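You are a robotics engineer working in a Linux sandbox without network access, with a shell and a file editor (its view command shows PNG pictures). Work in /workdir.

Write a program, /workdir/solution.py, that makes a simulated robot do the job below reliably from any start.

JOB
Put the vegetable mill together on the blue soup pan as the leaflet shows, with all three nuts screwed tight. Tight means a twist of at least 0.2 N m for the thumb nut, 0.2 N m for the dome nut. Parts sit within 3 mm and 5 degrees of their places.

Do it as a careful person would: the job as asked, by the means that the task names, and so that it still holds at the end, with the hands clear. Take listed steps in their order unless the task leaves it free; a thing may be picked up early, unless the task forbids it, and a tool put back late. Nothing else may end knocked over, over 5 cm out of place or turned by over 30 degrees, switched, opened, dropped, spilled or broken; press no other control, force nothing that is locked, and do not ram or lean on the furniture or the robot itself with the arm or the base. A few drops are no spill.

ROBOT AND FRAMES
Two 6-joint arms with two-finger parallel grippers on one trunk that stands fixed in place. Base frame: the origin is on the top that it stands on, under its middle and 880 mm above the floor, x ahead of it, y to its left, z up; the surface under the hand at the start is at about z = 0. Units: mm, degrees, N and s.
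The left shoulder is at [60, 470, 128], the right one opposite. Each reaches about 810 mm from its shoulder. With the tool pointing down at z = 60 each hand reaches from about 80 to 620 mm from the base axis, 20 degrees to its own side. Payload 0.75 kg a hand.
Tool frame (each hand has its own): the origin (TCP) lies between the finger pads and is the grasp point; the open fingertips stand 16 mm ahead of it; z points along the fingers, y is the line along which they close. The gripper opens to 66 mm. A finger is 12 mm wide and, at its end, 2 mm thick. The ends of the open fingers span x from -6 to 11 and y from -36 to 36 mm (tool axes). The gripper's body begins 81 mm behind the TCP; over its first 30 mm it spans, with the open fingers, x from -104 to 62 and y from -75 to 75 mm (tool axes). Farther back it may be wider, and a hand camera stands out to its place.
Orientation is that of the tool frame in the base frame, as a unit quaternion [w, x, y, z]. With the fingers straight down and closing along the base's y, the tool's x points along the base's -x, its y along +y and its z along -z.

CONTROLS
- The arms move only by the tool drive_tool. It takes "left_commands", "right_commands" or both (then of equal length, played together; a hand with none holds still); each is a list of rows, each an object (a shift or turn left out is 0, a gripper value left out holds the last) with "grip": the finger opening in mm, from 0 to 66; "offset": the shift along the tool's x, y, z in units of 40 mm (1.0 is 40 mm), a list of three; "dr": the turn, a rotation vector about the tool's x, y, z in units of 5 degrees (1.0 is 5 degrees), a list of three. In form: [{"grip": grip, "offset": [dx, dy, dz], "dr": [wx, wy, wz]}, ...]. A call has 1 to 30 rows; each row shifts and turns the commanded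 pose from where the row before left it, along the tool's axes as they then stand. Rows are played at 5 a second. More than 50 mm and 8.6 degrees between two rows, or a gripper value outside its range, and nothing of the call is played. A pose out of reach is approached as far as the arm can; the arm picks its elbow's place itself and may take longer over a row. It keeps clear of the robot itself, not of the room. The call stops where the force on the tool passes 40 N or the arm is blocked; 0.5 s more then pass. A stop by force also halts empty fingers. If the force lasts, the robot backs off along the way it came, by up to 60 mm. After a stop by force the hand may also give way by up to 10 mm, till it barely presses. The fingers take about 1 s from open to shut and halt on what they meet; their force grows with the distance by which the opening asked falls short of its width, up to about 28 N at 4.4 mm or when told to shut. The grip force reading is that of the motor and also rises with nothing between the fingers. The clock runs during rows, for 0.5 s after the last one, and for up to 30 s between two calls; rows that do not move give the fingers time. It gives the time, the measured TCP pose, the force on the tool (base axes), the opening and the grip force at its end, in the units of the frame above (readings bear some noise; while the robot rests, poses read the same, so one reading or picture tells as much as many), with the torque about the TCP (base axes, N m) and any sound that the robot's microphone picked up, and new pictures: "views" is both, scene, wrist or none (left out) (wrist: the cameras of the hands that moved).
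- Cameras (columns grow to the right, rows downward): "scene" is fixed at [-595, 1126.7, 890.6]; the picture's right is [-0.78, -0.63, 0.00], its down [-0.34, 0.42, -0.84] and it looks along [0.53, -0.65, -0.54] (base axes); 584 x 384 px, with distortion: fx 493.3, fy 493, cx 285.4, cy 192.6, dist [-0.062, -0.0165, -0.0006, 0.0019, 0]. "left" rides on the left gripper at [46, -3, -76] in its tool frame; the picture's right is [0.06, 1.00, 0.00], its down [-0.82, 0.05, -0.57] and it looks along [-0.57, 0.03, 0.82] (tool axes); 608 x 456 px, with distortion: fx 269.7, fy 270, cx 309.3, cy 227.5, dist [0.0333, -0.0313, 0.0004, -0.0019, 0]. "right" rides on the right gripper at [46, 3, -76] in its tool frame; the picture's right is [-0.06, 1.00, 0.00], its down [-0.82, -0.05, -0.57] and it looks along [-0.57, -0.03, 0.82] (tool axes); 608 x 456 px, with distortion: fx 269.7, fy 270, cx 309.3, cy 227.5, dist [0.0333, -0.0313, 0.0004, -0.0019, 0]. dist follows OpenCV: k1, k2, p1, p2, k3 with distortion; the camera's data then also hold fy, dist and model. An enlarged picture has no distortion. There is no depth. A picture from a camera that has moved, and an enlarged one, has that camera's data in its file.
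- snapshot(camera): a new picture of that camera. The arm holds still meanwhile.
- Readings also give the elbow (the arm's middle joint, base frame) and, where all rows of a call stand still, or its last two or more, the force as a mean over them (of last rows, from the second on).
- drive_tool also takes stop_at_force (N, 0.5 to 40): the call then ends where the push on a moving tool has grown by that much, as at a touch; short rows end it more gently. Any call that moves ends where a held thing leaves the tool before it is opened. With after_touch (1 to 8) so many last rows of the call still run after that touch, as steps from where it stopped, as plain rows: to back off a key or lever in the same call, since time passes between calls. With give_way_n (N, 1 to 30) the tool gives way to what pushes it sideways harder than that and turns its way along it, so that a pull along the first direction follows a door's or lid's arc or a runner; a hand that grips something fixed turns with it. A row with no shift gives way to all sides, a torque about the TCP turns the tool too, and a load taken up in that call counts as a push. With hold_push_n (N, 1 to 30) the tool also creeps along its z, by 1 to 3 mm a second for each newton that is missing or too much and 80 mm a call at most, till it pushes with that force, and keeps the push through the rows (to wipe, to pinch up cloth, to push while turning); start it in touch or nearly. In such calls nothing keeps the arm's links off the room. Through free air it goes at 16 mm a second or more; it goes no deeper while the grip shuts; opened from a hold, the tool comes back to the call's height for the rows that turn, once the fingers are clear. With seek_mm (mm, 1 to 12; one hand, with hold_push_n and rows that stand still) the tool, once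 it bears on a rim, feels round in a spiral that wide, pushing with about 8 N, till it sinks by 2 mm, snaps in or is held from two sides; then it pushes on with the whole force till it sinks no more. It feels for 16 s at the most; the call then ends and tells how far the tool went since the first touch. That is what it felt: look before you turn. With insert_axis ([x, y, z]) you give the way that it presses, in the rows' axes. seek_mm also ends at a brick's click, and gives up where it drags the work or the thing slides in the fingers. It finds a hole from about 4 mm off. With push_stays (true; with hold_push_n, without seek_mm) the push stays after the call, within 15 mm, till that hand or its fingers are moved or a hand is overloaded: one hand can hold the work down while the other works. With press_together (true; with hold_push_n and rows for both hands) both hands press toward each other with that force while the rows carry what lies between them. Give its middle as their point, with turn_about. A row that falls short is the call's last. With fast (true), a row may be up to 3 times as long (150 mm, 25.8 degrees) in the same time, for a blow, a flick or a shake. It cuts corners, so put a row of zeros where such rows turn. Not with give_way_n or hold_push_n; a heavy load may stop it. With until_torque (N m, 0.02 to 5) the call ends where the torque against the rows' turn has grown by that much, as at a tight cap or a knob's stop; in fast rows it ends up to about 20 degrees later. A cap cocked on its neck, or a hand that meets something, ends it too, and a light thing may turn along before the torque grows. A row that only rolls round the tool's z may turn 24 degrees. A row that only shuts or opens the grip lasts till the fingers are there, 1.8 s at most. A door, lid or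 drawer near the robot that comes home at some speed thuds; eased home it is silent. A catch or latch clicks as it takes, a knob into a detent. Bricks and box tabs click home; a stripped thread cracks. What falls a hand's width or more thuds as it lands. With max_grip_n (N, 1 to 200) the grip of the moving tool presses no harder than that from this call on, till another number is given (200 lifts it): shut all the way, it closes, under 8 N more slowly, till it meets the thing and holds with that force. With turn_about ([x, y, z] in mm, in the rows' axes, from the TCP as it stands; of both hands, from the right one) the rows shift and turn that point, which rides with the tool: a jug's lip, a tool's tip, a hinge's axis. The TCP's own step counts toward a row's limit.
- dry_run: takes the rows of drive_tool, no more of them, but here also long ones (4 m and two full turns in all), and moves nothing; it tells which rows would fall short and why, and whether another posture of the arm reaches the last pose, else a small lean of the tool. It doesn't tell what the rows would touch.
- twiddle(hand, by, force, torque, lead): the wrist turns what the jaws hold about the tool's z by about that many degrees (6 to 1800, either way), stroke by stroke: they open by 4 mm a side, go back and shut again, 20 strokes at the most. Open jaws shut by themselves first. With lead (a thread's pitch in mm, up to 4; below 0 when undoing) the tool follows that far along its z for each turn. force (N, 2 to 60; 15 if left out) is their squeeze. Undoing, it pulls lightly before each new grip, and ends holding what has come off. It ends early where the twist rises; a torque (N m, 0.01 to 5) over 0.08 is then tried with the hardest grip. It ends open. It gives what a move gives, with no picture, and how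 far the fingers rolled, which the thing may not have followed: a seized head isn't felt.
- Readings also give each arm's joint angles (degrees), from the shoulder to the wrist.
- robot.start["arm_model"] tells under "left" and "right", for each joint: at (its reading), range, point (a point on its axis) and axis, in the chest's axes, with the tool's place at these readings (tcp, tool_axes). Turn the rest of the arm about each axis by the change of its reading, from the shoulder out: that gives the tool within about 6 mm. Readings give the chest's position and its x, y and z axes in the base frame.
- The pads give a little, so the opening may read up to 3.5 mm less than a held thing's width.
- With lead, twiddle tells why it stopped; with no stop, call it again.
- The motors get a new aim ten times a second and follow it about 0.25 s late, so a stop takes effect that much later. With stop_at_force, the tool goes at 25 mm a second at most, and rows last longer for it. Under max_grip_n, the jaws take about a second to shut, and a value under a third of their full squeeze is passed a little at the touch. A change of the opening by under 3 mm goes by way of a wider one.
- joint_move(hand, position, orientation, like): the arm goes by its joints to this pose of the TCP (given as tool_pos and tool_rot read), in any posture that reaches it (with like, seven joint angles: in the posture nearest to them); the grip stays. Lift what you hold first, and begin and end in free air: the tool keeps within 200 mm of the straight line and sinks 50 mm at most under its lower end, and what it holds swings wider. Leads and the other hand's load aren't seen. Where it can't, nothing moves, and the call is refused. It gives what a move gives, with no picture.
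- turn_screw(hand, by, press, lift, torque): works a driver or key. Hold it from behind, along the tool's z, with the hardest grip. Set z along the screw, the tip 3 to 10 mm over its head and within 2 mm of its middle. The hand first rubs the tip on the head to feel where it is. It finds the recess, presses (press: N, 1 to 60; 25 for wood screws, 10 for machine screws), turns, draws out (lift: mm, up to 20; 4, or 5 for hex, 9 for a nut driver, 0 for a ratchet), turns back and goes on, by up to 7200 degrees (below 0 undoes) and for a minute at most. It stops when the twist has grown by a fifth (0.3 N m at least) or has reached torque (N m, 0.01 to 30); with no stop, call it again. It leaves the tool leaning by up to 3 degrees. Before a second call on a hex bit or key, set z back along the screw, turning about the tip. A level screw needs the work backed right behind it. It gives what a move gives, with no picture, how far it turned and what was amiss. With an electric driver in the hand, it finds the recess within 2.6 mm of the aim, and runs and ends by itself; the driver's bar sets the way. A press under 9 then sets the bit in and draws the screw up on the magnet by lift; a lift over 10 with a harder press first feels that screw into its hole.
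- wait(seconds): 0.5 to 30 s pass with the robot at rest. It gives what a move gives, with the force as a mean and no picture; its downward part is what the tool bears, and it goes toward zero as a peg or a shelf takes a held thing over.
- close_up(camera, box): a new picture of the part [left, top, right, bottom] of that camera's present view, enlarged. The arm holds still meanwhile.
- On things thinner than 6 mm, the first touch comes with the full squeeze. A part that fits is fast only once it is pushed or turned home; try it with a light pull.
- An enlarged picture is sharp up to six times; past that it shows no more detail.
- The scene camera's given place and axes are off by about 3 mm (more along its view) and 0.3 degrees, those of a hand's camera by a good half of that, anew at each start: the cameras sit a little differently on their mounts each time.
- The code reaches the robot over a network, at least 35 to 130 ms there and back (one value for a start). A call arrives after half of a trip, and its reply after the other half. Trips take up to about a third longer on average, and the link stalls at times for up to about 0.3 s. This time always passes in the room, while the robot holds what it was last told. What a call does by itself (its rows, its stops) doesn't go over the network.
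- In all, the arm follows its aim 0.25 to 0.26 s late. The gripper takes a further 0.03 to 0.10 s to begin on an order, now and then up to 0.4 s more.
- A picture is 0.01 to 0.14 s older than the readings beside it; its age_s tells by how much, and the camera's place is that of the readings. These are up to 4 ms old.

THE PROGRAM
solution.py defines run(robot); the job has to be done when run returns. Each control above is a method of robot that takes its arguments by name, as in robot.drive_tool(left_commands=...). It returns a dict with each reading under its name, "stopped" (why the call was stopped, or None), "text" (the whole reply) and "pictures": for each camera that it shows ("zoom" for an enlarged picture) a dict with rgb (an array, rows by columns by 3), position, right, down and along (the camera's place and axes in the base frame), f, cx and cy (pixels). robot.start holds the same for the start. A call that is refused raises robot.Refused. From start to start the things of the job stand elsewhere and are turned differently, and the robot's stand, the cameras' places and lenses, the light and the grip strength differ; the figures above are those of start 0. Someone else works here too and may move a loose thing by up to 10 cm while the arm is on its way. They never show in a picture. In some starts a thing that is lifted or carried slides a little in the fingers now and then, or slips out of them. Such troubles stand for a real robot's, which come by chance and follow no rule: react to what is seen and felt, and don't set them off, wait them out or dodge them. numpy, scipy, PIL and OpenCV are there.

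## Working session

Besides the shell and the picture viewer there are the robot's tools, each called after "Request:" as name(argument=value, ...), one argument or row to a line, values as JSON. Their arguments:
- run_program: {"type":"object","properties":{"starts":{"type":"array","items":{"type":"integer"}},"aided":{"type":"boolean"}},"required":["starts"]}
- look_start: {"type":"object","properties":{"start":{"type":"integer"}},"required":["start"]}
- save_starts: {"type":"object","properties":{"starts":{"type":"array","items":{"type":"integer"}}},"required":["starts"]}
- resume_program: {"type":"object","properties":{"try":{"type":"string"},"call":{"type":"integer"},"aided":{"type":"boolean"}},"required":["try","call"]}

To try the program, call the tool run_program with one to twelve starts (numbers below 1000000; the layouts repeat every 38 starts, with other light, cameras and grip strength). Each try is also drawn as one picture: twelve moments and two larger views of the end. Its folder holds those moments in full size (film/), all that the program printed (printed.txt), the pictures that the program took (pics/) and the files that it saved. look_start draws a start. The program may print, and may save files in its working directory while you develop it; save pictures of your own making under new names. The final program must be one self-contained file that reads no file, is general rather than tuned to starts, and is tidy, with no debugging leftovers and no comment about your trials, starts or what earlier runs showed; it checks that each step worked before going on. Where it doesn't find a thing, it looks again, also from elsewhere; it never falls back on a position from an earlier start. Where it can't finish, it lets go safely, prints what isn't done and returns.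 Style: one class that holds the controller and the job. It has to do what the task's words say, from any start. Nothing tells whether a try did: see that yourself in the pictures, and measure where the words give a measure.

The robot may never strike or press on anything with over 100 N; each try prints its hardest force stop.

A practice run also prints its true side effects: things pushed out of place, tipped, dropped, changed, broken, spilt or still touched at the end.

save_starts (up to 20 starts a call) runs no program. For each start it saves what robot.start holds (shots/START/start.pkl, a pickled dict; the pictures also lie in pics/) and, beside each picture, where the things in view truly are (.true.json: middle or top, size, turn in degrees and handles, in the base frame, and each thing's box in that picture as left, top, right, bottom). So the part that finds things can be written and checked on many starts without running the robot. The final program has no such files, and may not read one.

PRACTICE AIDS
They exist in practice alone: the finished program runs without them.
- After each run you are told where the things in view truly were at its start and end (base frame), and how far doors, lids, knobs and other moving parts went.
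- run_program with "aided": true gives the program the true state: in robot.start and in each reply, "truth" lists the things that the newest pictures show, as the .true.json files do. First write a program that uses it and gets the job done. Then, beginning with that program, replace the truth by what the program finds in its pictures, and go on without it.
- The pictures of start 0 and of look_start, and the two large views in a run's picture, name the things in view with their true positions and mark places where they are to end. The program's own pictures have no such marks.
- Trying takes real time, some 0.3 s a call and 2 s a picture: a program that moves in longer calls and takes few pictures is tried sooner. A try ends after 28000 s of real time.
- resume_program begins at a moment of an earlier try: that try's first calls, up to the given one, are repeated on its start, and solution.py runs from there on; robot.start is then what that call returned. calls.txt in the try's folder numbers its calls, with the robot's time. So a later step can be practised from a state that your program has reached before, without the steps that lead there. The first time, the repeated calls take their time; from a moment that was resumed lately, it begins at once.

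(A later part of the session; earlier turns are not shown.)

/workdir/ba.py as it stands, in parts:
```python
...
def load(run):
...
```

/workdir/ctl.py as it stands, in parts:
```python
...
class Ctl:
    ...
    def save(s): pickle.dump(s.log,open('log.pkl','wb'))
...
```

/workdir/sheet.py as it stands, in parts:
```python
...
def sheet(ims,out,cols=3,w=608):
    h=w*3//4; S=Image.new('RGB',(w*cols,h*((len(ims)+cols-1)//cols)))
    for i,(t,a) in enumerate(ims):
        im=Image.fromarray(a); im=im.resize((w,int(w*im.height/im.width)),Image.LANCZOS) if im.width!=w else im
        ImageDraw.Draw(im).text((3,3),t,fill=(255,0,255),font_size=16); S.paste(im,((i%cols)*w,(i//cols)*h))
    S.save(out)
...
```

```bash
cd /workdir; cat geo.py ctl.py
```

```text
import numpy as np, cv2
def rx(a):
    c,s=np.cos(a),np.sin(a); return np.array([[1,0,0],[0,c,-s],[0,s,c]])
def ry(a):
    c,s=np.cos(a),np.sin(a); return np.array([[c,0,s],[0,1,0],[-s,0,c]])
def rz(a):
    c,s=np.cos(a),np.sin(a); return np.array([[c,-s,0],[s,c,0],[0,0,1]])
def exp(v): return cv2.Rodrigues(np.array(v,float))[0]
from scipy.spatial.transform import Rotation as Rot
def log(R): return Rot.from_matrix(R).as_rotvec()
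def frame(p=(0,0,0),R=None):
    T=np.eye(4); T[:3,3]=p
    if R is not None: T[:3,:3]=R
    return T
UP,FORE,TOOL,CR=305.94,300.,200.,np.arctan2(60,300)
SH={'left':np.array([60,470,128.]),'right':np.array([60,-470,128.])}
def fk(h,q,jac=False):
    R0=rz(q[0]); e=SH[h]+R0@ry(q[1]+CR)[:,2]*UP
    R2=R0@ry(q[1]+q[2]); w=e+R2[:,2]*FORE
    R3=R2@rz(q[3]); R=R3@ry(q[4])@rz(q[5]); p=w+R[:,2]*TOOL
    if not jac: return frame(p,R)
    A=np.array([[0,0,1],R0[:,1],R0[:,1],R2[:,2],R3[:,1],R[:,2]]); O=np.array([SH[h],SH[h],e,w,w,w])
    return frame(p,R),np.c_[np.cross(A,p-O),A].T
def ik(h,T):
    w=T[:3,3]-T[:3,2]*TOOL-SH[h]; d=np.linalg.norm(w)
    a0=np.arctan2(w[1],w[0])
    bend=np.arccos(np.clip((d*d-UP*UP-FORE*FORE)/(2*UP*FORE),-1,1))
    up=np.arccos(w[2]/d)-np.arctan2(FORE*np.sin(bend),UP+FORE*np.cos(bend))
    M=(rz(a0)@ry(up+bend)).T@T[:3,:3]
    return np.array([a0,up-CR,bend+CR,np.arctan2(M[1,2],M[0,2]),np.arccos(M[2,2]),np.arctan2(M[2,1],-M[2,0])])
def rpose(r,h):
    q=r[h+'_tool_rot']; return frame(r[h+'_tool_pos'],Rot.from_quat([q[1],q[2],q[3],q[0]]).as_matrix())
import numpy as np, pickle
from types import SimpleNamespace as NS
from geo import *
rad=np.radians; deg=np.degrees
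STIFF=np.array([75,76,145,32,38,14.])
BAND=rad([.15,1.0,.52,.16,.28,.15])
LO=rad([-170,-100,20,-170,5,-172]); HI=rad([170,68,174,170,123,172])
DOWN=np.diag([-1.,1,-1])
def down(p,yaw,lean=0): return frame(p,rz(rad(yaw))@ry(-rad(lean))@DOWN)
class Ctl:
    def __init__(s,robot):
        s.robot=robot; s.log=[]; s.out=open('out.txt','w'); s.pics={}
        s.arm={h:NS(cmd=rpose(robot.start,h),lag=np.zeros(6)) for h in SH}
        s.absorb(robot.start); s.log.append(('start',{},robot.start))
        s.T={}
        for x in robot.start.get('truth',[]): s.T.setdefault(x['name'],[]).append(x)
    def say(s,*a):
        with np.printoptions(precision=2,suppress=True,linewidth=200): print(len(s.log)-1,*a,file=s.out,flush=True)
    def absorb(s,r):
        s.pics.update(r.get('pictures',{}))
        if 'left_tool_pos' not in r: return
        s.r=r
        for h,a in s.arm.items():
            a.read=rpose(r,h); a.q=ik(h,a.read); a.J=fk(h,a.q,True)[1]
            F=np.array(r[h+'_contact_force'])/1000; a.felt=-a.J.T@np.r_[F,r[h+'_torque']-np.cross(a.read[:3,2]*TOOL,F)]/STIFF
            a.opening=r[h+'_opening']
    def call(s,name,**k):
        r=getattr(s.robot,name)(**k); s.log.append((name,k,r)); s.absorb(r); return r
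    def save(s): pickle.dump(s.log,open('log.pkl','wb'))
    def sync(s,h):
        a=s.arm[h]; q=Rot.from_matrix(a.cmd[:3,:3]).as_quat()
        s.call('joint_move',hand=h,position=a.cmd[:3,3].tolist(),orientation=[float(q[3]),*map(float,q[:3])]); a.lag=np.clip(a.felt,-BAND,BAND)
    def send(s,h,qs,grip=None,**k):
        a=s.arm[h]; rows=[]; q0=a.q; c0=last=ik(h,a.cmd); lag=a.lag; sag=c0-q0-lag
        for q in qs:
            q=np.clip(q,LO,HI); d=np.linalg.inv(a.cmd)@fk(h,q)
            n=int(np.ceil(max(1e-6,np.linalg.norm(d[:3,3])/44,deg(np.linalg.norm(log(d[:3,:3])))/7.5)))
            for t in np.arange(1,n+1)/n:
                T=fk(h,last+(q-last)*t); d=np.linalg.inv(a.cmd)@T; a.cmd=T
                rows.append({'offset':(d[:3,3]/40).tolist(),'dr':(deg(log(d[:3,:3]))/5).tolist()})
            lag=np.clip(lag+q-last,-BAND,BAND); last=q
        if grip is not None: rows[0]['grip']=grip
        for i in range(0,len(rows),30):
            r=s.call('drive_tool',**{h+'_commands':rows[i:i+30]},**(k if i+30>=len(rows) else {}))
            if r['stopped'] or 'out of reach' in r['text']:
                s.say('STOP',r['stopped'],[l for l in r['text'].split('\n') if 'reach' in l])
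                a.lag=np.clip(a.felt,-BAND,BAND); a.cmd=fk(h,a.q+sag+a.lag); return r
        moved=np.abs(a.q-q0)>rad(.3)
        a.lag=np.where(moved,lag,np.clip(a.lag+last-c0-(a.q-q0),-BAND,BAND))
        return r
    def follow(s,h,path,**k):
        a=s.arm[h]; lag=a.lag; qs=[]; anchor=a.q.copy(); sag=ik(h,a.cmd)-a.q-lag
        for n in path:
            d=n-anchor; go=np.abs(d)>rad(.04)
            lag=np.where(go,np.sign(d)*np.maximum(lag*np.sign(d),.85*BAND),lag)
            anchor=np.where(go,n,anchor)
            qs.append(anchor+sag+lag)
        return s.send(h,qs,**k)
    def line(s,h,T,step=30,**k):
        a=s.arm[h]; v=log(a.read[:3,:3].T@T[:3,:3]); d=T[:3,3]-a.read[:3,3]
        n=int(max(1,np.ceil(np.linalg.norm(d)/step),np.ceil(deg(np.linalg.norm(v))/6)))
        return s.follow(h,[ik(h,frame(a.read[:3,3]+d*t,a.read[:3,:3]@exp(v*t))) for t in np.arange(1,n+1)/n],**k)
    def swing(s,h,T,**k):
        a=s.arm[h]; q0=a.q; q1=ik(h,T)
        def cyl(T,q):
            w=T[:3,3]-SH[h]; return np.r_[np.arctan2(w[1],w[0]),np.hypot(w[0],w[1]),w[2]], rz(-q[0])@T[:3,:3]@rz(-q[5])
        c0,M0=cyl(a.read,q0); c1,M1=cyl(T,q1); v=log(M0.T@M1)
        def at(t):
            c=c0+(c1-c0)*t; q=q0+(q1-q0)*t
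            return frame(SH[h]+[c[1]*np.cos(c[0]),c[1]*np.sin(c[0]),c[2]],rz(q[0])@M0@exp(v*t)@rz(q[5]))
        P=[at(t) for t in np.linspace(0,1,21)]
        n=int(np.ceil(20*max(max(np.linalg.norm(b[:3,3]-a_[:3,3])/30,deg(np.linalg.norm(log(a_[:3,:3].T@b[:3,:3])))/6) for a_,b in zip(P,P[1:]))))
        return s.follow(h,[ik(h,at(t)) for t in np.arange(1,n+1)/n],**k)
    def err(s,h,T):
        a=s.arm[h]; return np.r_[a.read[:3,3]-T[:3,3],deg(log(a.read[:3,:3]@T[:3,:3].T))]
    def travel(s,h,T,z=200,**k):
        a=s.arm[h]; z=max(z,a.read[2,3],T[2,3])
        if a.read[2,3]<z-20: U=a.read.copy(); U[2,3]=z; s.line(h,U)
        if T[2,3]<z-20: U=T.copy(); U[2,3]=z; s.swing(h,U); return s.line(h,T,**k)
        return s.swing(h,T,**k)
    def zoom(s,c,P,half):
        p=s.pics[c]; d=np.array(P)-p['position']
        u=np.array([p['cx'],p['cy']])+p['f']*np.array([d@p['right'],d@p['down']])/(d@p['along'])
        H,W=p['rgb'].shape[:2]; hh=half*H/W
        u=np.clip(u,[half,hh],[W-half,H-hh])
        return s.call('close_up',camera=c,box=[int(u[0]-half),int(u[1]-hh),int(u[0]+half),int(u[1]+hh)])
```

```bash
cd /workdir; cat vis.py parts.py ba.py; cat solution.py
```

```text
import numpy as np, cv2
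from types import SimpleNamespace as NS
from geo import *
def camera(pic):
    R=np.array([pic['right'],pic['down'],pic['along']],float).T; U,_,V=np.linalg.svd(R)
    return frame(pic['position'],U@V)
class View:
    def __init__(s,pic):
        s.rgb=pic['rgb']; s.H,s.W=s.rgb.shape[:2]
        s.f=np.array([pic['f'],pic.get('fy',pic['f'])]); s.c=np.array([pic['cx'],pic['cy']]); s.dist=np.array(pic.get('dist',np.zeros(5)),float)
        s.T=camera(pic); s.img=cv2.GaussianBlur(s.rgb.astype(np.float32),(0,0),.7); s._fld={}
    def pix(s,X):
        z=np.maximum(X[...,2],1); x=X[...,0]/z; y=X[...,1]/z; r=np.minimum(x*x+y*y,2.4); k1,k2,p1,p2,k3=s.dist
        g=1+r*(k1+r*(k2+r*k3))
        return np.stack([x*g+2*p1*x*y+p2*(r+2*x*x),y*g+p1*(r+2*y*y)+2*p2*x*y],-1)*s.f+s.c
    def project(s,X,T=None):
        T=s.T if T is None else T
        return s.pix((X-T[:3,3])@T[:3,:3])
    def field(s,sig):
        if sig not in s._fld:
            gx=cv2.Sobel(s.img,-1,1,0,scale=1/8); gy=cv2.Sobel(s.img,-1,0,1,scale=1/8)
            a,b,c=(gx*gx).sum(2),(gy*gy).sum(2),(gx*gy).sum(2)
            v=np.dstack([a-b,2*c])/(a+b+100)[...,None]
            s._fld[sig]=cv2.GaussianBlur(v,(0,0),sig)
        return s._fld[sig]
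# ---- shapes
def ring(r,z,n=60,c=(0,0),a0=0,a1=2*np.pi):
    a=a0+(np.arange(n)+.5)/n*(a1-a0); co,si=np.cos(a),np.sin(a)
    return np.c_[c[0]+r*co,c[1]+r*si,z+0*a,-si,co,0*a]
def seg(a,b,n=10):
    a=np.array(a,float); d=np.array(b)-a
    return np.c_[a+np.outer((np.arange(n)+.5)/n*.9+.05,d),np.tile(d/np.linalg.norm(d),(n,1))]
def flank(eye,r0,z0,r1,z1,n=10,c=(0,0)):
    e=eye-[c[0],c[1],0]; k=(r1-r0)/(z1-z0); co=(r0+k*(e[2]-z0))/max(np.hypot(e[0],e[1]),1e-6); out=[]
    for sg in (1,-1):
        a=np.arctan2(e[1],e[0])+sg*np.arccos(np.clip(co,-1,1)); u=np.array([np.cos(a),np.sin(a)])
        out.append(seg([*(c+r0*u),z0],[*(c+r1*u),z1],n)*(np.nan if abs(co)>.97 else 1))
    return np.vstack(out)
def lathe(profile,c=(0,0)): return [(*c,*a,*b) for a,b in zip(profile,profile[1:])]
def box(lo,hi): return np.array([[-1,0,0,-lo[0]],[0,-1,0,-lo[1]],[0,0,-1,-lo[2]],[1,0,0,hi[0]],[0,1,0,hi[1]],[0,0,1,hi[2]]],float)
def hidden(X,eye,cones,blocks,gap=.8):
    d=eye-X; L=np.linalg.norm(d,axis=1,keepdims=True); d=d/L; X=X+gap*d; out=np.zeros(len(X),bool)
    with np.errstate(all='ignore'):
        if len(cones):
            cx,cy,r0,z0,r1,z1=np.array(cones,float).T; z1=np.where(z1==z0,z0+1e-3,z1)
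            x,y,z=X[:,:1]-cx,X[:,1:2]-cy,X[:,2:]-z0; k=(r1-r0)/(z1-z0); r=r0+k*z; dr=k*d[:,2:]
            A=d[:,:1]**2+d[:,1:2]**2-dr*dr; B=x*d[:,:1]+y*d[:,1:2]-r*dr; C=x*x+y*y-r*r; root=np.sqrt(B*B-A*C)
            for t in ((-B+root)/A,(-B-root)/A):
                w=(z+t*d[:,2:])/(z1-z0); out|=((t>0)&(t<L)&(w>=0)&(w<=1)).any(1)
        for P in blocks:
            num=P[:,3]-X@P[:,:3].T; den=d@P[:,:3].T; t=num/den
            out|=np.maximum(np.where(den<0,t,0).max(1),0)<np.minimum(np.where(den>=0,t,1e9).min(1),L[:,0])
    return out
def candidates(v,u,n,reach,K=4):
    t=np.c_[-n[:,1],n[:,0]]; s=np.arange(-reach-2,reach+2.1,.5,dtype=np.float32)
    P=0
    for w in (-1.5,0,1.5):
        m=((u+w*t)[:,None]+s[None,:,None]*n[:,None]).astype(np.float32)
        P=P+cv2.remap(v.img,m[...,0],m[...,1],cv2.INTER_CUBIC,borderMode=cv2.BORDER_REPLICATE)/3
    g=np.linalg.norm(P[:,2:]-P[:,:-2],axis=2); a,b,c=g[:,:-2],g[:,1:-1],g[:,2:]
    pk=np.where((b>a)&(b>=c),b,0); off=s[2:-2]+.25*(a-c)/np.minimum(a-2*b+c,-1e-6)
    ix=np.argsort(-pk,1)[:,:K]
    return np.take_along_axis(off,ix,1),np.take_along_axis(pk,ix,1)
def draw(v,pts,scale=1,box=None):
    im=v.rgb.copy(); o=np.zeros(2)
    if box: im=im[box[1]:box[3],box[0]:box[2]]; o=np.array(box[:2])
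    im=cv2.resize(im,None,fx=scale,fy=scale,interpolation=cv2.INTER_CUBIC)
    for u,col in pts:
        for p in u:
            if np.isfinite(p).all(): cv2.circle(im,tuple(int(x) for x in (((p-o+.5)*scale-.5)*16)),int(16*(1 if scale>1 else .7)),col,-1,cv2.LINE_AA,4)
    return im
from vis import *
P0=dict(pan_ri=83.5,pan_rb=82,pan_zb=2,pan_hz=68,pan_hy=23,pan_hr=3.5,
 disc_t=2.5,hub_r=10,hub_c=5.5,hub_b=4.3,
 bar_hx=110,bar_hr=4.5,bar_cr=7.5,bar_b=3.5,bar_cb=6.5,
 bowl_r=96,bowl_ri=93.5,bowl_z=72,led_r=50,led_z=6,led_ro=61,led_z2=14,led_r2=63,fl_r=92,fl_z=14,fl_z0=11,lug_y=15,lug_x0=94,lug_z=74,lug_z0=70,stud_r=3,stud_x=110,
 h_y0=108,h_y1=188,h_w=13,h_z=76,h_z0=62,
 pad_cr=12,pad_cz=30,pad_r=6,pad_z1=74,pad_z2=86,pad_s=4,pad_tr=3,pad_b0=10,pad_b1=28)
def pan(p,eye):
    E=[ring(88,85,120),ring(p.pan_ri,85,120),flank(eye,p.pan_rb,5,p.pan_rb+(87-p.pan_rb)*.9,75,14)]
    for sg in (1,-1):
        E+=[flank_x(eye,sg*(116.5-p.pan_hr),p.pan_hz,p.pan_hr,15)]
    return E,lathe([(0,3),(p.pan_rb-3,3),(p.pan_ri-.3,84.7),(87.7,84.7),(p.pan_rb-.5,0)]),[]
def flank_x(eye,x,z,r,half):
    d=np.array([eye[0]-x,eye[2]-z]); a=np.arctan2(d[1],d[0]); b=np.arccos(r/np.linalg.norm(d))
    return np.vstack([seg([x+r*np.cos(t),-half,z+r*np.sin(t)],[x+r*np.cos(t),half,z+r*np.sin(t)],10) for t in (a+b,a-b)])
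def disc(p,eye):
    return [ring(60,p.disc_t,100),ring(p.hub_r,18,24),ring(p.hub_b,17,16),flank(eye,p.hub_r,p.disc_t+2,p.hub_r,17,5)],lathe([(59.7,0),(59.7,p.disc_t-.2),(p.hub_r-.3,p.disc_t-.2),(p.hub_r-.3,17.8),(p.hub_c,17.8)]),[]
def bar(p,eye):
    E=[]
    for sg in (1,-1):
        E+=[seg([-116,13*sg,z],[116,13*sg,z],40) for z in (8,0)]+[seg([122*sg,-7,z],[122*sg,7,z],5) for z in (8,0)]+[ring(p.bar_hr,8,14,(sg*p.bar_hx,0))]
    return E+[ring(p.bar_cr,8,20)],[],[box([-121.8,-12.8,0],[121.8,12.8,7.8])]
def board(p,eye):
    E=[]
    for sg in (1,-1):
        E+=[seg([-125,137.5*sg,9],[125,137.5*sg,9],30),seg([125*sg,-137.5,9],[125*sg,137.5,9],30)]
    return E,[],[]
def bowl(p,eye):
    E=[ring(p.bowl_r,p.bowl_z,120),ring(p.bowl_ri,p.bowl_z,120),ring(p.led_r,p.led_z,80),ring(p.led_r2,p.led_z2,80),ring(p.fl_r,p.fl_z,80),ring(p.fl_r,p.fl_z0,80)]
    C=lathe([(p.led_r+.3,0),(p.led_r+.3,p.led_z-.3),(p.led_ro,p.led_z-.3),(p.led_r2+.3,p.led_z2-.3),(p.bowl_ri+.3,p.bowl_z-.3),(p.bowl_r-.3,p.bowl_z-.3),(p.led_r2+3,p.fl_z-.3),(p.fl_r-.3,p.fl_z-.3),(p.fl_r-.3,p.fl_z0)]); B=[]
    for sg in (1,-1):
        E+=[seg([sg*123,-p.lug_y,p.lug_z],[sg*123,p.lug_y,p.lug_z],8),seg([sg*p.lug_x0,-p.lug_y,p.lug_z],[sg*p.lug_x0,p.lug_y,p.lug_z],8)]+[seg([sg*p.lug_x0,y,p.lug_z],[sg*123,y,p.lug_z],8) for y in (p.lug_y,-p.lug_y)]
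        E+=[flank(eye,p.stud_r,p.lug_z+3,p.stud_r,92,5,np.array([sg*p.stud_x,0]))]
        E+=[seg([sg*p.h_w,-p.h_y0-5,z],[sg*p.h_w,-p.h_y1+5,z],14) for z in (p.h_z,p.h_z0)]
        B+=[box([min(sg*p.lug_x0,sg*123)+.2,-p.lug_y+.2,p.lug_z0],[max(sg*p.lug_x0,sg*123)-.2,p.lug_y-.2,p.lug_z-.2])]
    E+=[seg([-8,-y,z],[8,-y,z],5) for y in (p.h_y0,p.h_y1) for z in (p.h_z,p.h_z0)]
    return E,C,B+[box([-p.h_w+.2,-p.h_y1+.2,p.h_z0],[p.h_w-.2,-p.h_y0-.2,p.h_z-.2])]
def paddle(p,eye):
    E=[ring(p.pad_cr,p.pad_cz,24),flank(eye,p.pad_r,p.pad_cz+3,p.pad_r,p.pad_z1,12),ring(p.pad_r,p.pad_z1,16),flank(eye,p.pad_tr,p.pad_z2+1,p.pad_tr,98,4)]
    b=ring(56,0,70,a0=p.pad_a0,a1=p.pad_a1); b[:,2]=p.pad_b0+(p.pad_b1-p.pad_b0)*(np.arange(70)+.5)/70
    return E+[b],lathe([(p.pad_cr-.3,p.pad_cz-.3),(p.pad_r-.3,p.pad_cz-.3),(p.pad_r-.3,p.pad_z1-.3),(p.pad_s,p.pad_z1-.3),(p.pad_s,p.pad_z2),(p.pad_tr-.3,p.pad_z2),(p.pad_tr-.3,99.7),(0,99.7)]),[]
P0.update(pad_a0=-np.pi/2,pad_a1=-2*np.pi)
MODEL={'enamel soup pan':pan,'sieve disc':disc,'cross bar':bar,'mill parts board':board,'mill bowl':bowl,'mill paddle':paddle}
def truth_pose(x):
    R=rz(np.radians(x['yaw'])); p=np.array([*x['centre'][:2],x['foot_top_z'][0]])
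    if x['name']=='mill bowl': p=p+R@[0,46,0]
    return frame(p,R)
import pickle,glob,sys,time
from parts import *
np.set_printoptions(precision=2,suppress=True,linewidth=200)
def load(run):
    d=sorted(glob.glob(f'/workdir/runs/{run}*'))[-1]; L=pickle.load(open(d+'/log.pkl','rb')); st=int(d.split('start')[1])
    L=[l[-3:] for l in L]; out=[]; last=None
    for n,(name,k,r) in enumerate(L):
        if 'left_tool_pos' in r: last=r
        for c,p in r.get('pictures',{}).items():
            v=View(p); v.cam=k['camera'] if c=='zoom' else c; v.zoom=c=='zoom'; v.n=n; v.r=last; v.T0=v.T.copy(); out.append(v)
    T={}
    for c in ('scene','left','right'):
        for x in __import__('json').load(open(f'/workdir/shots/{st%38}/pics/000_{c}.true.json'))['things']:
            if x['name'] in MODEL: T[x['name']]=truth_pose(x)
    return out,T
def fingermask(v):
    if v.cam=='scene': return np.zeros((v.H,v.W),bool)
    g=v.img.max(2); m=(g<75).astype(np.uint8); m=cv2.morphologyEx(m,cv2.MORPH_OPEN,np.ones((13,13),np.uint8))
    return cv2.dilate(m,np.ones((9,9),np.uint8))>0
def samples(v,objs,p,T):
    out=[];occ=[]
    for name,O in objs.items():
        eye=O[:3,:3].T@(T[:3,3]-O[:3,3]); E,C,B=MODEL[name](p,eye); E=np.vstack(E)
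        out.append(np.c_[E[:,:3]@O[:3,:3].T+O[:3,3],E[:,3:]@O[:3,:3].T,np.full(len(E),len(occ))]); occ.append((O,eye,C,B))
    return np.vstack(out),occ
def visible(v,S,occ,T):
    if not hasattr(v,'mask'): v.mask=fingermask(v)
    u=v.project(S[:,:3],T); ok=np.isfinite(u).all(1)&(((S[:,:3]-T[:3,3])@T[:3,2])>20)
    ok&=(u[:,0]>4)&(u[:,0]<v.W-5)&(u[:,1]>4)&(u[:,1]<v.H-5)
    ok[ok]=~v.mask[u[ok,1].astype(int),u[ok,0].astype(int)]
    for O,eye,C,B in occ: ok[ok]=~hidden((S[ok,:3]-O[:3,3])@O[:3,:3],eye,C,B)
    return ok
def jac(v,S,T):
    X=S[:,:3]; u=v.project(X,T); D=np.stack([(v.project(X+.05*e,T)-u)/.05 for e in np.eye(3)],-1)
    t=np.einsum('nij,nj->ni',D,S[:,3:6]); t/=np.linalg.norm(t,axis=1,keepdims=True)
    return u,np.c_[t[:,1],-t[:,0]],D
def nudge(T,d,o): 
    R=exp(d[3:]); return frame(R@(T[:3,3]-o)+o+d[:3],R@T[:3,:3])
def coarse(v,objs,p,sd,rng):
    S,occ=samples(v,objs,p,v.T); S=S[visible(v,S,occ,v.T)]
    if len(S)<30: return False
    S=S[rng.permutation(len(S))[:400]]; u,n,D=jac(v,S,v.T); o=v.T[:3,3]
    J=-np.concatenate([D,np.cross((S[:,:3]-o)[:,None],D)],2); w=np.c_[n[:,0]**2-n[:,1]**2,2*n[:,0]*n[:,1]]
    Z=rng.normal(size=(3000,6))*sd
    for i,sig in enumerate((6,4,3,2,1.5)):
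        U=np.rint(u+np.einsum('nij,mj->mni',J,Z)).astype(int); F=v.field(sig)*~v.mask[...,None]
        sc=(F[np.clip(U[...,1],0,v.H-1),np.clip(U[...,0],0,v.W-1)]*w).sum((1,2))
        best=Z[np.argsort(-sc)[:40]]
        Z=np.vstack([best,best[rng.integers(0,40,1000)]+rng.normal(size=(1000,6))*sd*.3*.6**i])
    v.T=nudge(v.T,best[0],o); return True
def lin(v,objs,p,sig,keys=()):
    S,occ=samples(v,objs,p,v.T); ok=visible(v,S,occ,v.T); S0=S; S=S[ok]
    if len(S)<10: return None
    u,n,D=jac(v,S,v.T); g=np.einsum('ni,nij->nj',n,D)
    off,pk=candidates(v,u,n,int(3*sig+1))
    w=pk**2/(pk**2+64)*np.exp(-off**2/2/sig**2); w=w/(w.sum(1,keepdims=True)+.25); W=w.sum(1); r=(w*off).sum(1)/(W+1e-9)
    Jc=-np.c_[g,np.cross(S[:,:3]-v.T[:3,3],g)]
    Jp=[]
    for k in keys:
        q=NS(**vars(p)); setattr(q,k,getattr(p,k)+.01); Jp.append(np.nan_to_num((g*(samples(v,objs,q,v.T)[0][ok,:3]-S[:,:3])).sum(1)/.01))
    Jo=np.zeros((len(S),6*len(objs)))
    for i,O in enumerate(objs.values()):
        m=S[:,6]==i; Jo[m,6*i:6*i+6]=np.c_[g,np.cross(S[:,:3]-O[:3,3],g)][m]
    v.u=u; v.good=((np.abs(off)<1)&(pk>5)).any(1)
    return Jc,Jo,np.array(Jp).T.reshape(len(S),len(keys)),r,W
def refine(v,objs,p,sigs=(3,3,2,2,1.5,1.5,1,1,1,1)):
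    for sig in sigs:
        L=lin(v,objs,p,sig)
        if L is None: return 0
        J,_,_,r,W=L; H=(J.T*W)@J/sig**2+np.diag([.05]*3+[2000]*3)
        v.T=nudge(v.T,1.5*np.linalg.solve(H,(J.T*W)@r/sig**2),v.T[:3,3])
    return v.good.mean()
def over(v,scale=1,box=None): return draw(v,[(v.u[v.good],(0,255,0)),(v.u[~v.good],(255,0,255))],scale,box)
if __name__=='__main__':
    from sheet import sheet
    rng=np.random.default_rng(0); p=NS(**P0)
    V,objs=load('009_start0'); ims=[]
    for v in V:
        t=time.time()
        sd=np.array([5,5,5,.04,.04,.04])
        coarse(v,objs,p,sd,rng); coarse(v,objs,p,sd/2,rng); q=refine(v,objs,p)
        print(v.n,v.cam,round(q,2),v.T[:3,3]-v.T0[:3,3],np.degrees(log(v.T[:3,:3]@v.T0[:3,:3].T)),round(time.time()-t,1))
        if v.n in (5,11,15,21,33,38): ims.append((str(v.n),over(v)))
    sheet(ims,'v/s1.png',3)
import sys; sys.path.insert(0,'/workdir')
from ctl import *
def run(robot):
    c=Ctl(robot)
    try: job(c)
    finally: c.save()
def job(c):
    h='left'; c.sync(h)
    for T in [down([330,170,200],0),down([360,60,170],-30),down([350,300,170],40),down([200,30,60],-30)]:
        c.travel(h,T); c.say('arrive',c.err(h,T),deg(ik(h,c.arm[h].cmd)-c.arm[h].q-c.arm[h].lag))
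        for i in range(5):
            c.line(h,T); c.say('settle',c.err(h,T),deg(c.arm[h].q-ik(h,T)))
        for i in range(4):
            T[2,3]-=5; c.line(h,T,step=2); c.say('down',c.err(h,T),deg(c.arm[h].q-ik(h,T)))
    # side views
    c.travel(h,down([215,-30,70],-90,35),views='both'); 
    c.zoom(h,[267,-188,30],60)
    c.zoom('scene',[215,-30,150],110)
    c.travel(h,down([300,-25,110],0,35),views='wrist'); c.zoom(h,[432,-30,60],130); c.zoom(h,[432,-30,95],51); c.zoom(h,[432,-30,25],60)
    c.travel(h,down([170,-10,50],0,35),views='wrist'); c.zoom(h,[288,-30,18],100); c.zoom(h,[432,-30,60],80)
    c.travel(h,down([200,330,70],50,35),views='wrist'); c.zoom(h,[347,470,50],150)
    c.travel(h,down([300,470,170],0),views='wrist')
    c.travel(h,down([330,480,140],90),views='wrist')
    c.travel(h,down([330,470,140],0),views='wrist')
    c.travel(h,down([330,470,140],-90),views='wrist')
    c.travel(h,down([330,590,140],0),views='wrist')
    c.travel(h,down([170,130,200],-90),views='wrist')
    for g in (45,25,10,0):
        c.call('drive_tool',left_commands=[{'grip':g},{},{},{}],views='wrist')
    c.zoom('scene',[170,130,270],110)
    c.zoom('scene',[347,490,50],60); c.zoom('scene',[332,178,43],55)
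    c.save()
```

View /workdir/start0/pics/000_scene.png

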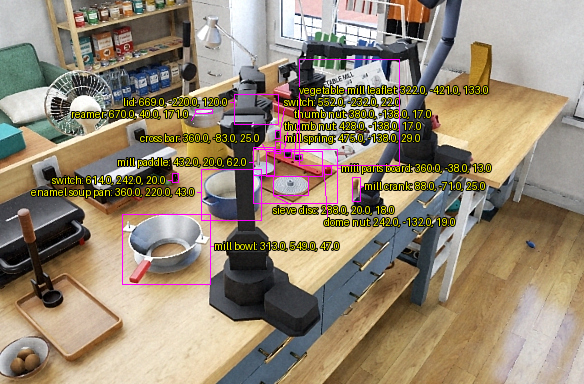

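```bash
cd /workdir; ls runs runs/007_start0/pics | head -120; python3 - <<'E'
import json
for c in ('scene',):
    d=json.load(open(f'shots/0/pics/000_{c}.true.json'))
    for x in d['things']: print(x)
E
```

```text
runs:
003_start1
004_start1
005_start1
006_start1
007_start0
008_start0
008_start7
009_start0
009_start38
010_start1
011_start1

runs/007_start0/pics:
000_left.json
000_left.png
000_right.json
000_right.png
000_scene.json
000_scene.png
041_left.json
041_left.png
042_zoom.json
042_zoom.png
043_right.json
043_right.png
045_zoom.json
045_zoom.png
046_zoom.json
046_zoom.png
047_right.json
047_right.png
048_zoom.json
048_zoom.png
049_zoom.json
049_zoom.png
050_right.json
050_right.png
051_zoom.json
051_zoom.png
052_zoom.json
052_zoom.png
053_zoom.json
053_zoom.png
054_right.json
054_right.png
056_zoom.json
056_zoom.png
057_zoom.json
057_zoom.png
059_right.json
059_right.png
060_zoom.json
060_zoom.png
{'name': 'enamel soup pan', 'centre': [360.0, 220.0, 43.0], 'size': [233.0, 176.0, 85.0], 'yaw': -90.0, 'tilt': 0, 'foot_top_z': [0.0, 85.0], 'box': [201, 169, 261, 220]}
{'name': 'mill bowl', 'centre': [313.0, 549.0, 47.0], 'size': [246.0, 284.0, 94.0], 'yaw': -154.0, 'tilt': 0, 'foot_top_z': [0.0, 94.0], 'box': [122, 214, 210, 284]}
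{'name': 'sieve disc', 'centre': [288.0, 20.0, 18.0], 'size': [120.0, 120.0, 18.0], 'yaw': 90.0, 'tilt': 0, 'foot_top_z': [9.0, 27.0], 'box': [273, 176, 308, 195]}
{'name': 'mill paddle', 'centre': [432.0, 20.0, 62.0], 'size': [112.0, 112.0, 100.0], 'yaw': 90.0, 'tilt': 0, 'foot_top_z': [12.0, 112.0], 'box': [253, 147, 274, 175]}
{'name': 'mill spring', 'centre': [475.0, -138.0, 29.0], 'size': [19.0, 19.0, 40.0], 'yaw': 90.0, 'tilt': 0, 'foot_top_z': [9.0, 49.0], 'box': [275, 141, 280, 153]}
{'name': 'cross bar', 'centre': [360.0, -83.0, 25.0], 'size': [244.0, 26.0, 8.0], 'yaw': 0.0, 'tilt': 0, 'foot_top_z': [21.0, 29.0], 'box': [266, 151, 322, 176]}
{'name': 'mill crank', 'centre': [88.0, -71.0, 25.0], 'size': [90.0, 23.0, 50.0], 'yaw': -55.0, 'tilt': 0, 'foot_top_z': [0.0, 50.0], 'box': [352, 177, 360, 201]}
{'name': 'thumb nut', 'centre': [428.0, -138.0, 17.0], 'size': [27.0, 27.0, 16.0], 'yaw': 90.0, 'tilt': 0, 'foot_top_z': [9.0, 25.0], 'box': [284, 150, 291, 157]}
{'name': 'thumb nut', 'centre': [380.0, -138.0, 17.0], 'size': [27.0, 27.0, 16.0], 'yaw': 90.0, 'tilt': 0, 'foot_top_z': [9.0, 25.0], 'box': [294, 154, 302, 160]}
{'name': 'dome nut', 'centre': [242.0, -132.0, 19.0], 'size': [26.0, 26.0, 20.0], 'yaw': -36.0, 'tilt': 0, 'foot_top_z': [9.0, 29.0], 'box': [324, 166, 331, 174]}
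{'name': 'mill parts board', 'centre': [360.0, -38.0, 13.0], 'size': [250.0, 275.0, 25.0], 'yaw': -90.0, 'tilt': 0, 'foot_top_z': [0.0, 25.0], 'box': [253, 149, 337, 203]}
{'name': 'switch', 'centre': [552.0, -232.0, 22.0], 'handles': [[549.0, -232.0, 13.0]], 'moves': 'turns', 'axis': [0.0, -1.0, 0.0], 'pivot': [554.0, -232.0, 22.0], 'now': -7.0, 'shut_open': [-7.0, 7.0], 'box': [275, 130, 280, 138]}
{'name': 'vegetable mill leaflet', 'centre': [322.0, -421.0, 133.0], 'size': [420.0, 193.0, 265.0], 'yaw': -96.0, 'tilt': 0, 'foot_top_z': [0.0, 265.0], 'box': [299, 59, 399, 165]}
{'name': 'lid', 'centre': [669.0, -220.0, 120.0], 'handles': [[570.0, -220.0, 82.0]], 'moves': 'turns', 'axis': [0.0, 1.0, 0.0], 'pivot': [762.0, -220.0, 78.0], 'now': -0.0, 'shut_open': [0.0, 88.0], 'box': [234, 94, 278, 124]}
{'name': 'switch', 'centre': [614.0, 242.0, 20.0], 'handles': [[611.0, 242.0, 12.0]], 'moves': 'turns', 'axis': [0.0, -1.0, 0.0], 'pivot': [615.0, 242.0, 20.0], 'now': -7.0, 'shut_open': [-7.0, 7.0], 'box': [172, 173, 178, 182]}
{'name': 'reamer', 'centre': [670.0, 40.0, 171.0], 'moves': 'turns', 'axis': [0.0, 0.0, 1.0], 'pivot': [670.0, 40.0, 170.0], 'now': 0.0, 'shut_open': [0.0, 90.0], 'box': [195, 109, 212, 113]}
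```

```bash
cd /workdir; cat sheet.py /tmp/m.py; python3 - <<'E'
from sheet import sheet
import cv2
ims=[(n,cv2.imread(f'runs/007_start0/pics/{n}_zoom.png')[...,::-1].copy()) for n in ('045','046','048','049','051','052','053','056','057')]
sheet(ims,'v/s1.png',3,560)
E
```

```text
import pickle,sys,glob
from PIL import Image, ImageDraw
def load(run):
    d=sorted(glob.glob(f'/workdir/runs/{run}*'))[-1]
    return pickle.load(open(d+'/log.pkl','rb'))
def sheet(ims,out,cols=3,w=608):
    h=w*3//4; S=Image.new('RGB',(w*cols,h*((len(ims)+cols-1)//cols)))
    for i,(t,a) in enumerate(ims):
        im=Image.fromarray(a); im=im.resize((w,int(w*im.height/im.width)),Image.LANCZOS) if im.width!=w else im
        ImageDraw.Draw(im).text((3,3),t,fill=(255,0,255),font_size=16); S.paste(im,((i%cols)*w,(i//cols)*h))
    S.save(out)
if __name__=='__main__':
    L=load(sys.argv[1]); a,b=int(sys.argv[2]),int(sys.argv[3]); cols=int(sys.argv[4]); w=int(sys.argv[5])
    ims=[(f'{n}{c[0]}',p['rgb']) for n,(name,k,r) in enumerate(L) for c,p in r.get('pictures',{}).items() if a<=n<=b and (len(sys.argv)<7 or c[0] in sys.argv[6])]
    print(len(ims)); sheet(ims,'/workdir/v/s1.png',cols,w)
from PIL import Image
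import sys
def sheet(files,cols,out,scale=1):
    ims=[Image.open(f).convert('RGB') for f in files]
    w=max(i.width for i in ims);h=max(i.height for i in ims)
    rows=(len(ims)+cols-1)//cols
    S=Image.new('RGB',(w*cols,h*rows))
    for k,i in enumerate(ims): S.paste(i,((k%cols)*w,(k//cols)*h))
    if scale!=1: S=S.resize((int(S.width*scale),int(S.height*scale)),Image.LANCZOS)
    S.save(out)
if __name__=='__main__':
    sheet(sys.argv[3:],int(sys.argv[2]),sys.argv[1])
```

View /workdir/v/s1.png

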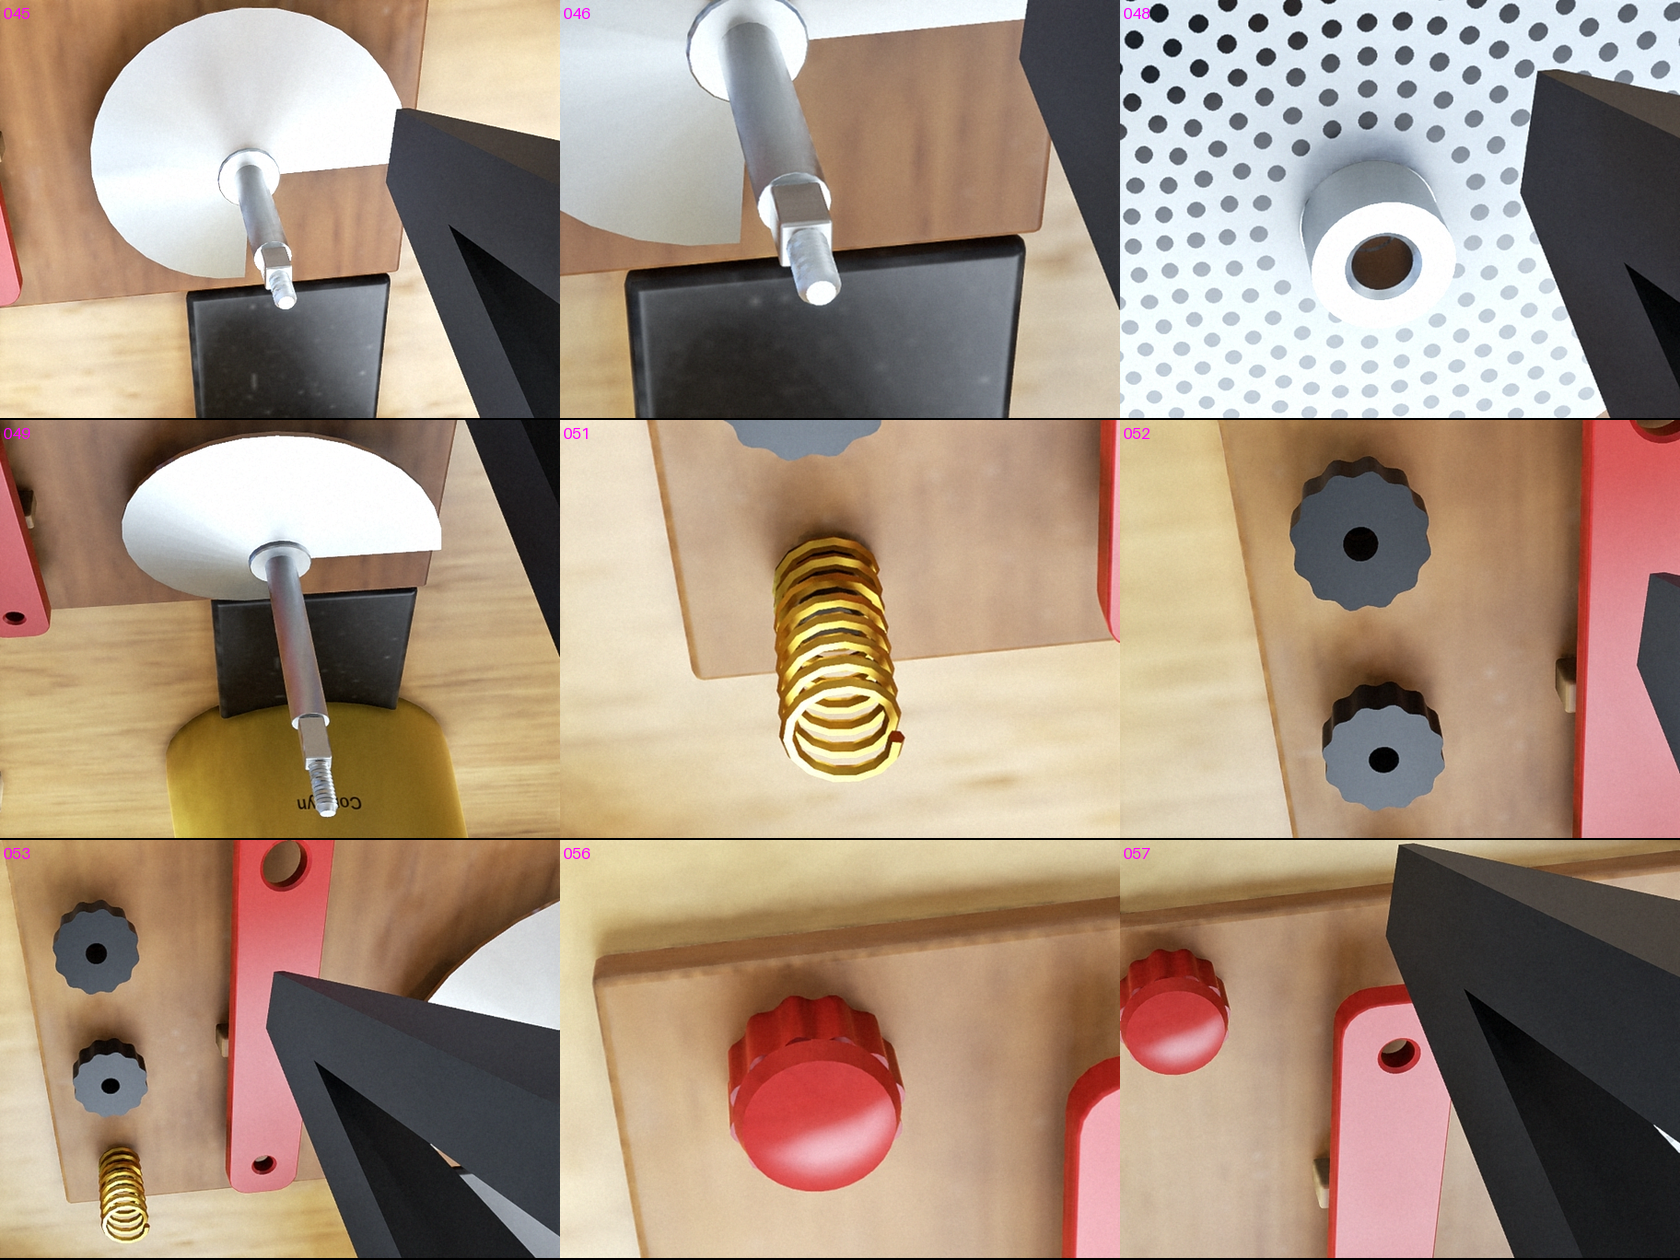

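```bash
cd /workdir; python3 - <<'E'
from sheet import *
L=load('011_start1')
print([(n,c) for n,(name,k,r) in enumerate(L) for c in r.get('pictures',{})])
E
```

```text
[(0, 'scene'), (0, 'right'), (0, 'left'), (50, 'scene'), (50, 'left'), (51, 'zoom'), (52, 'zoom'), (55, 'left'), (56, 'zoom'), (57, 'zoom'), (58, 'zoom'), (61, 'left'), (62, 'zoom'), (63, 'zoom'), (66, 'left'), (67, 'zoom'), (70, 'left'), (73, 'left'), (76, 'left'), (79, 'left'), (82, 'left'), (84, 'left'), (85, 'left'), (86, 'left'), (87, 'left'), (88, 'left'), (89, 'zoom'), (90, 'zoom'), (91, 'zoom')]
```

```bash
cd /workdir; python3 - <<'E'
from sheet import *
L=load('011_start1')
ims=[(str(n),p['rgb']) for n in (51,56,57,58,62,63,67,84,86) for c,p in L[n][2]['pictures'].items()]
print([i[1].shape for i in ims])
sheet(ims,'v/s1.png',3,560)
E
```

```text
[(454, 608, 3), (454, 608, 3), (454, 608, 3), (454, 608, 3), (454, 608, 3), (454, 608, 3), (454, 608, 3), (456, 608, 3), (456, 608, 3)]
```

View /workdir/v/s1.png

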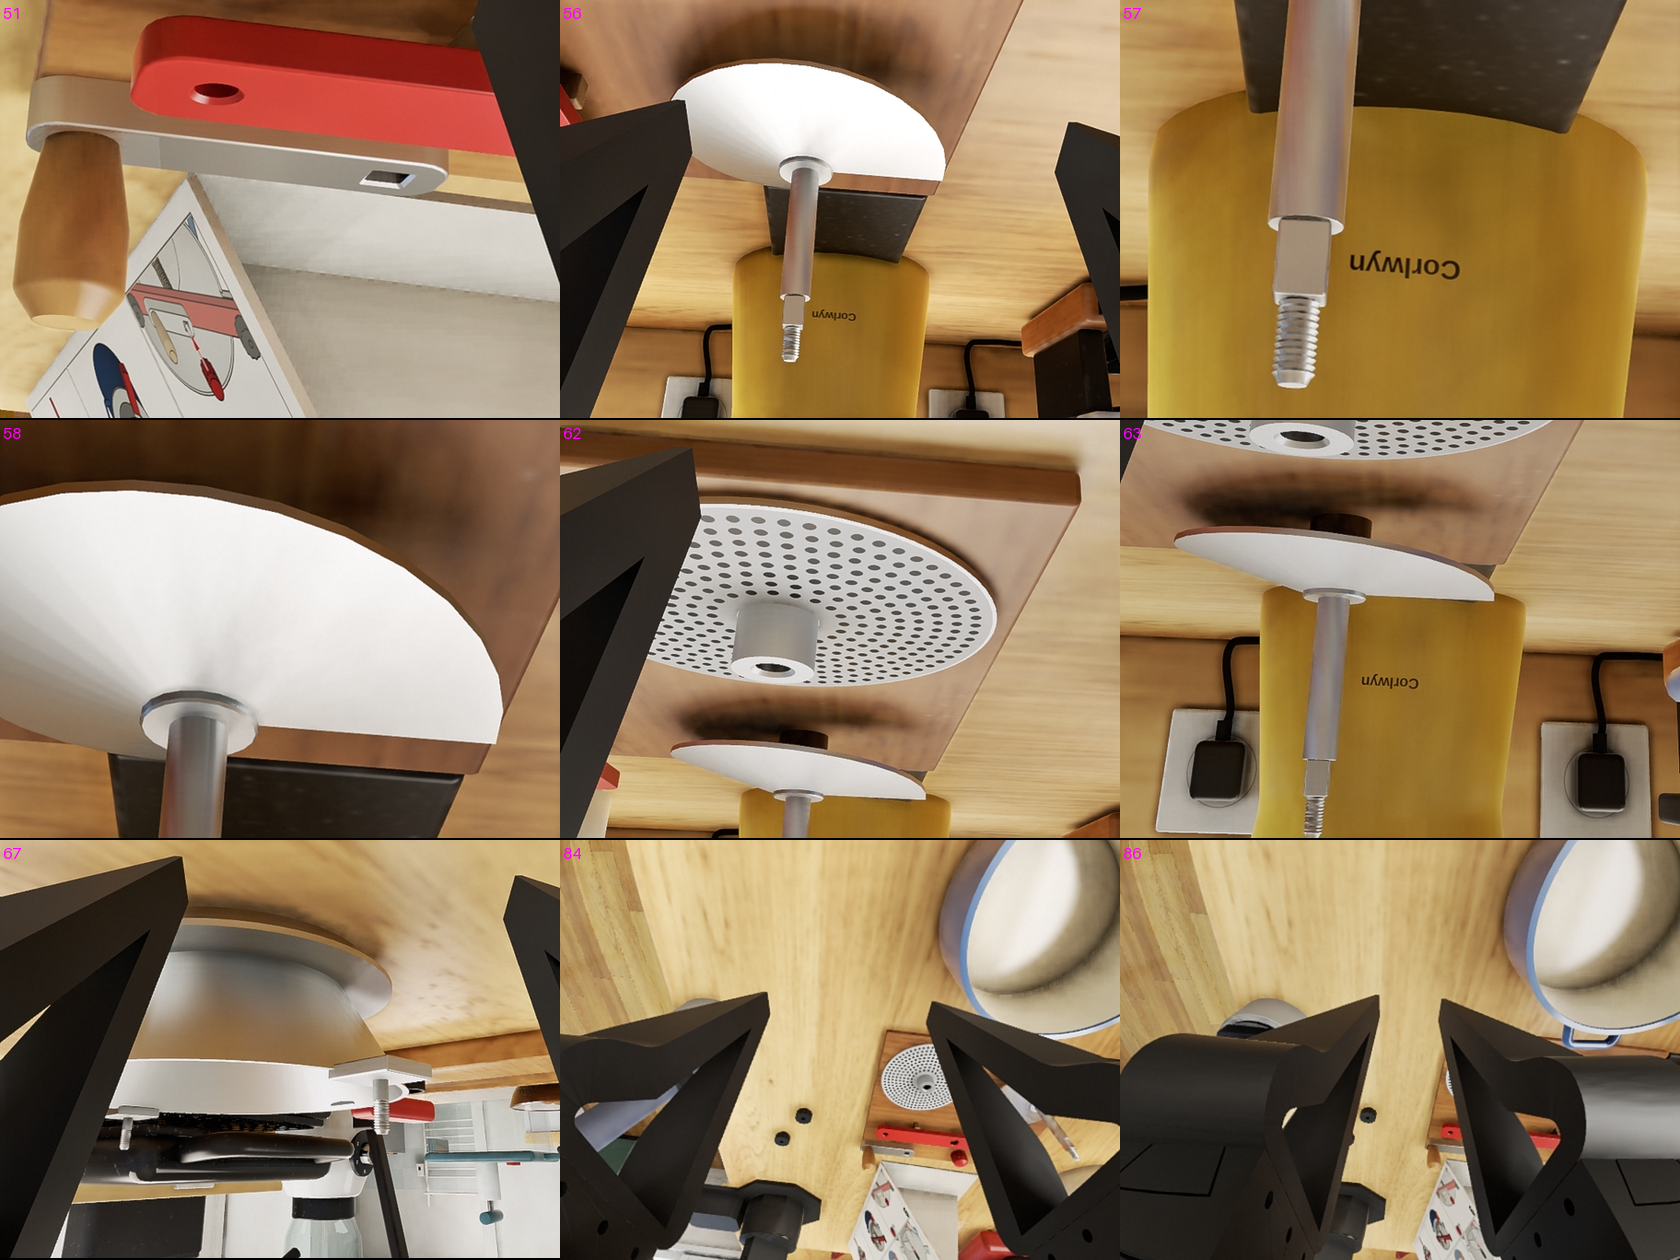

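```bash
cd /workdir; cat > grid.py <<'E'
import cv2,numpy as np
def grid(rgb,box,scale,step=20,gamma=1):
    im=(255*(rgb[box[1]:box[3],box[0]:box[2]]/255.)**gamma).astype(np.uint8)
    im=cv2.resize(im,None,fx=scale,fy=scale,interpolation=cv2.INTER_CUBIC)
    for x in range(-(-box[0]//step)*step,box[2],step):
        for y in range(-(-box[1]//step)*step,box[3],step):
            cv2.circle(im,(int((x-box[0]+.5)*scale),int((y-box[1]+.5)*scale)),1,(0,255,255),-1)
        cv2.putText(im,str(x),(int((x-box[0])*scale)-10,10),0,.35,(255,0,255),1)
    for y in range(-(-box[1]//step)*step,box[3],step): cv2.putText(im,str(y),(0,int((y-box[1])*scale)+4),0,.35,(255,0,255),1)
    return im
E
python3 - <<'E'
from sheet import *
from grid import *
L=load('011_start1')
print([L[n][2]['left_opening'] for n in range(84,89)])
a=[grid(L[n][2]['pictures']['left']['rgb'],(0,140,608,456),1.5,20,.55) for n in (84,85,86,88)]
Image.fromarray(np.vstack([np.hstack(a[:2]),np.hstack(a[2:])])).save('v/s1.png')
E
```

```text
[65.9, 45.1, 25.1, 10.0, 0.0]
```

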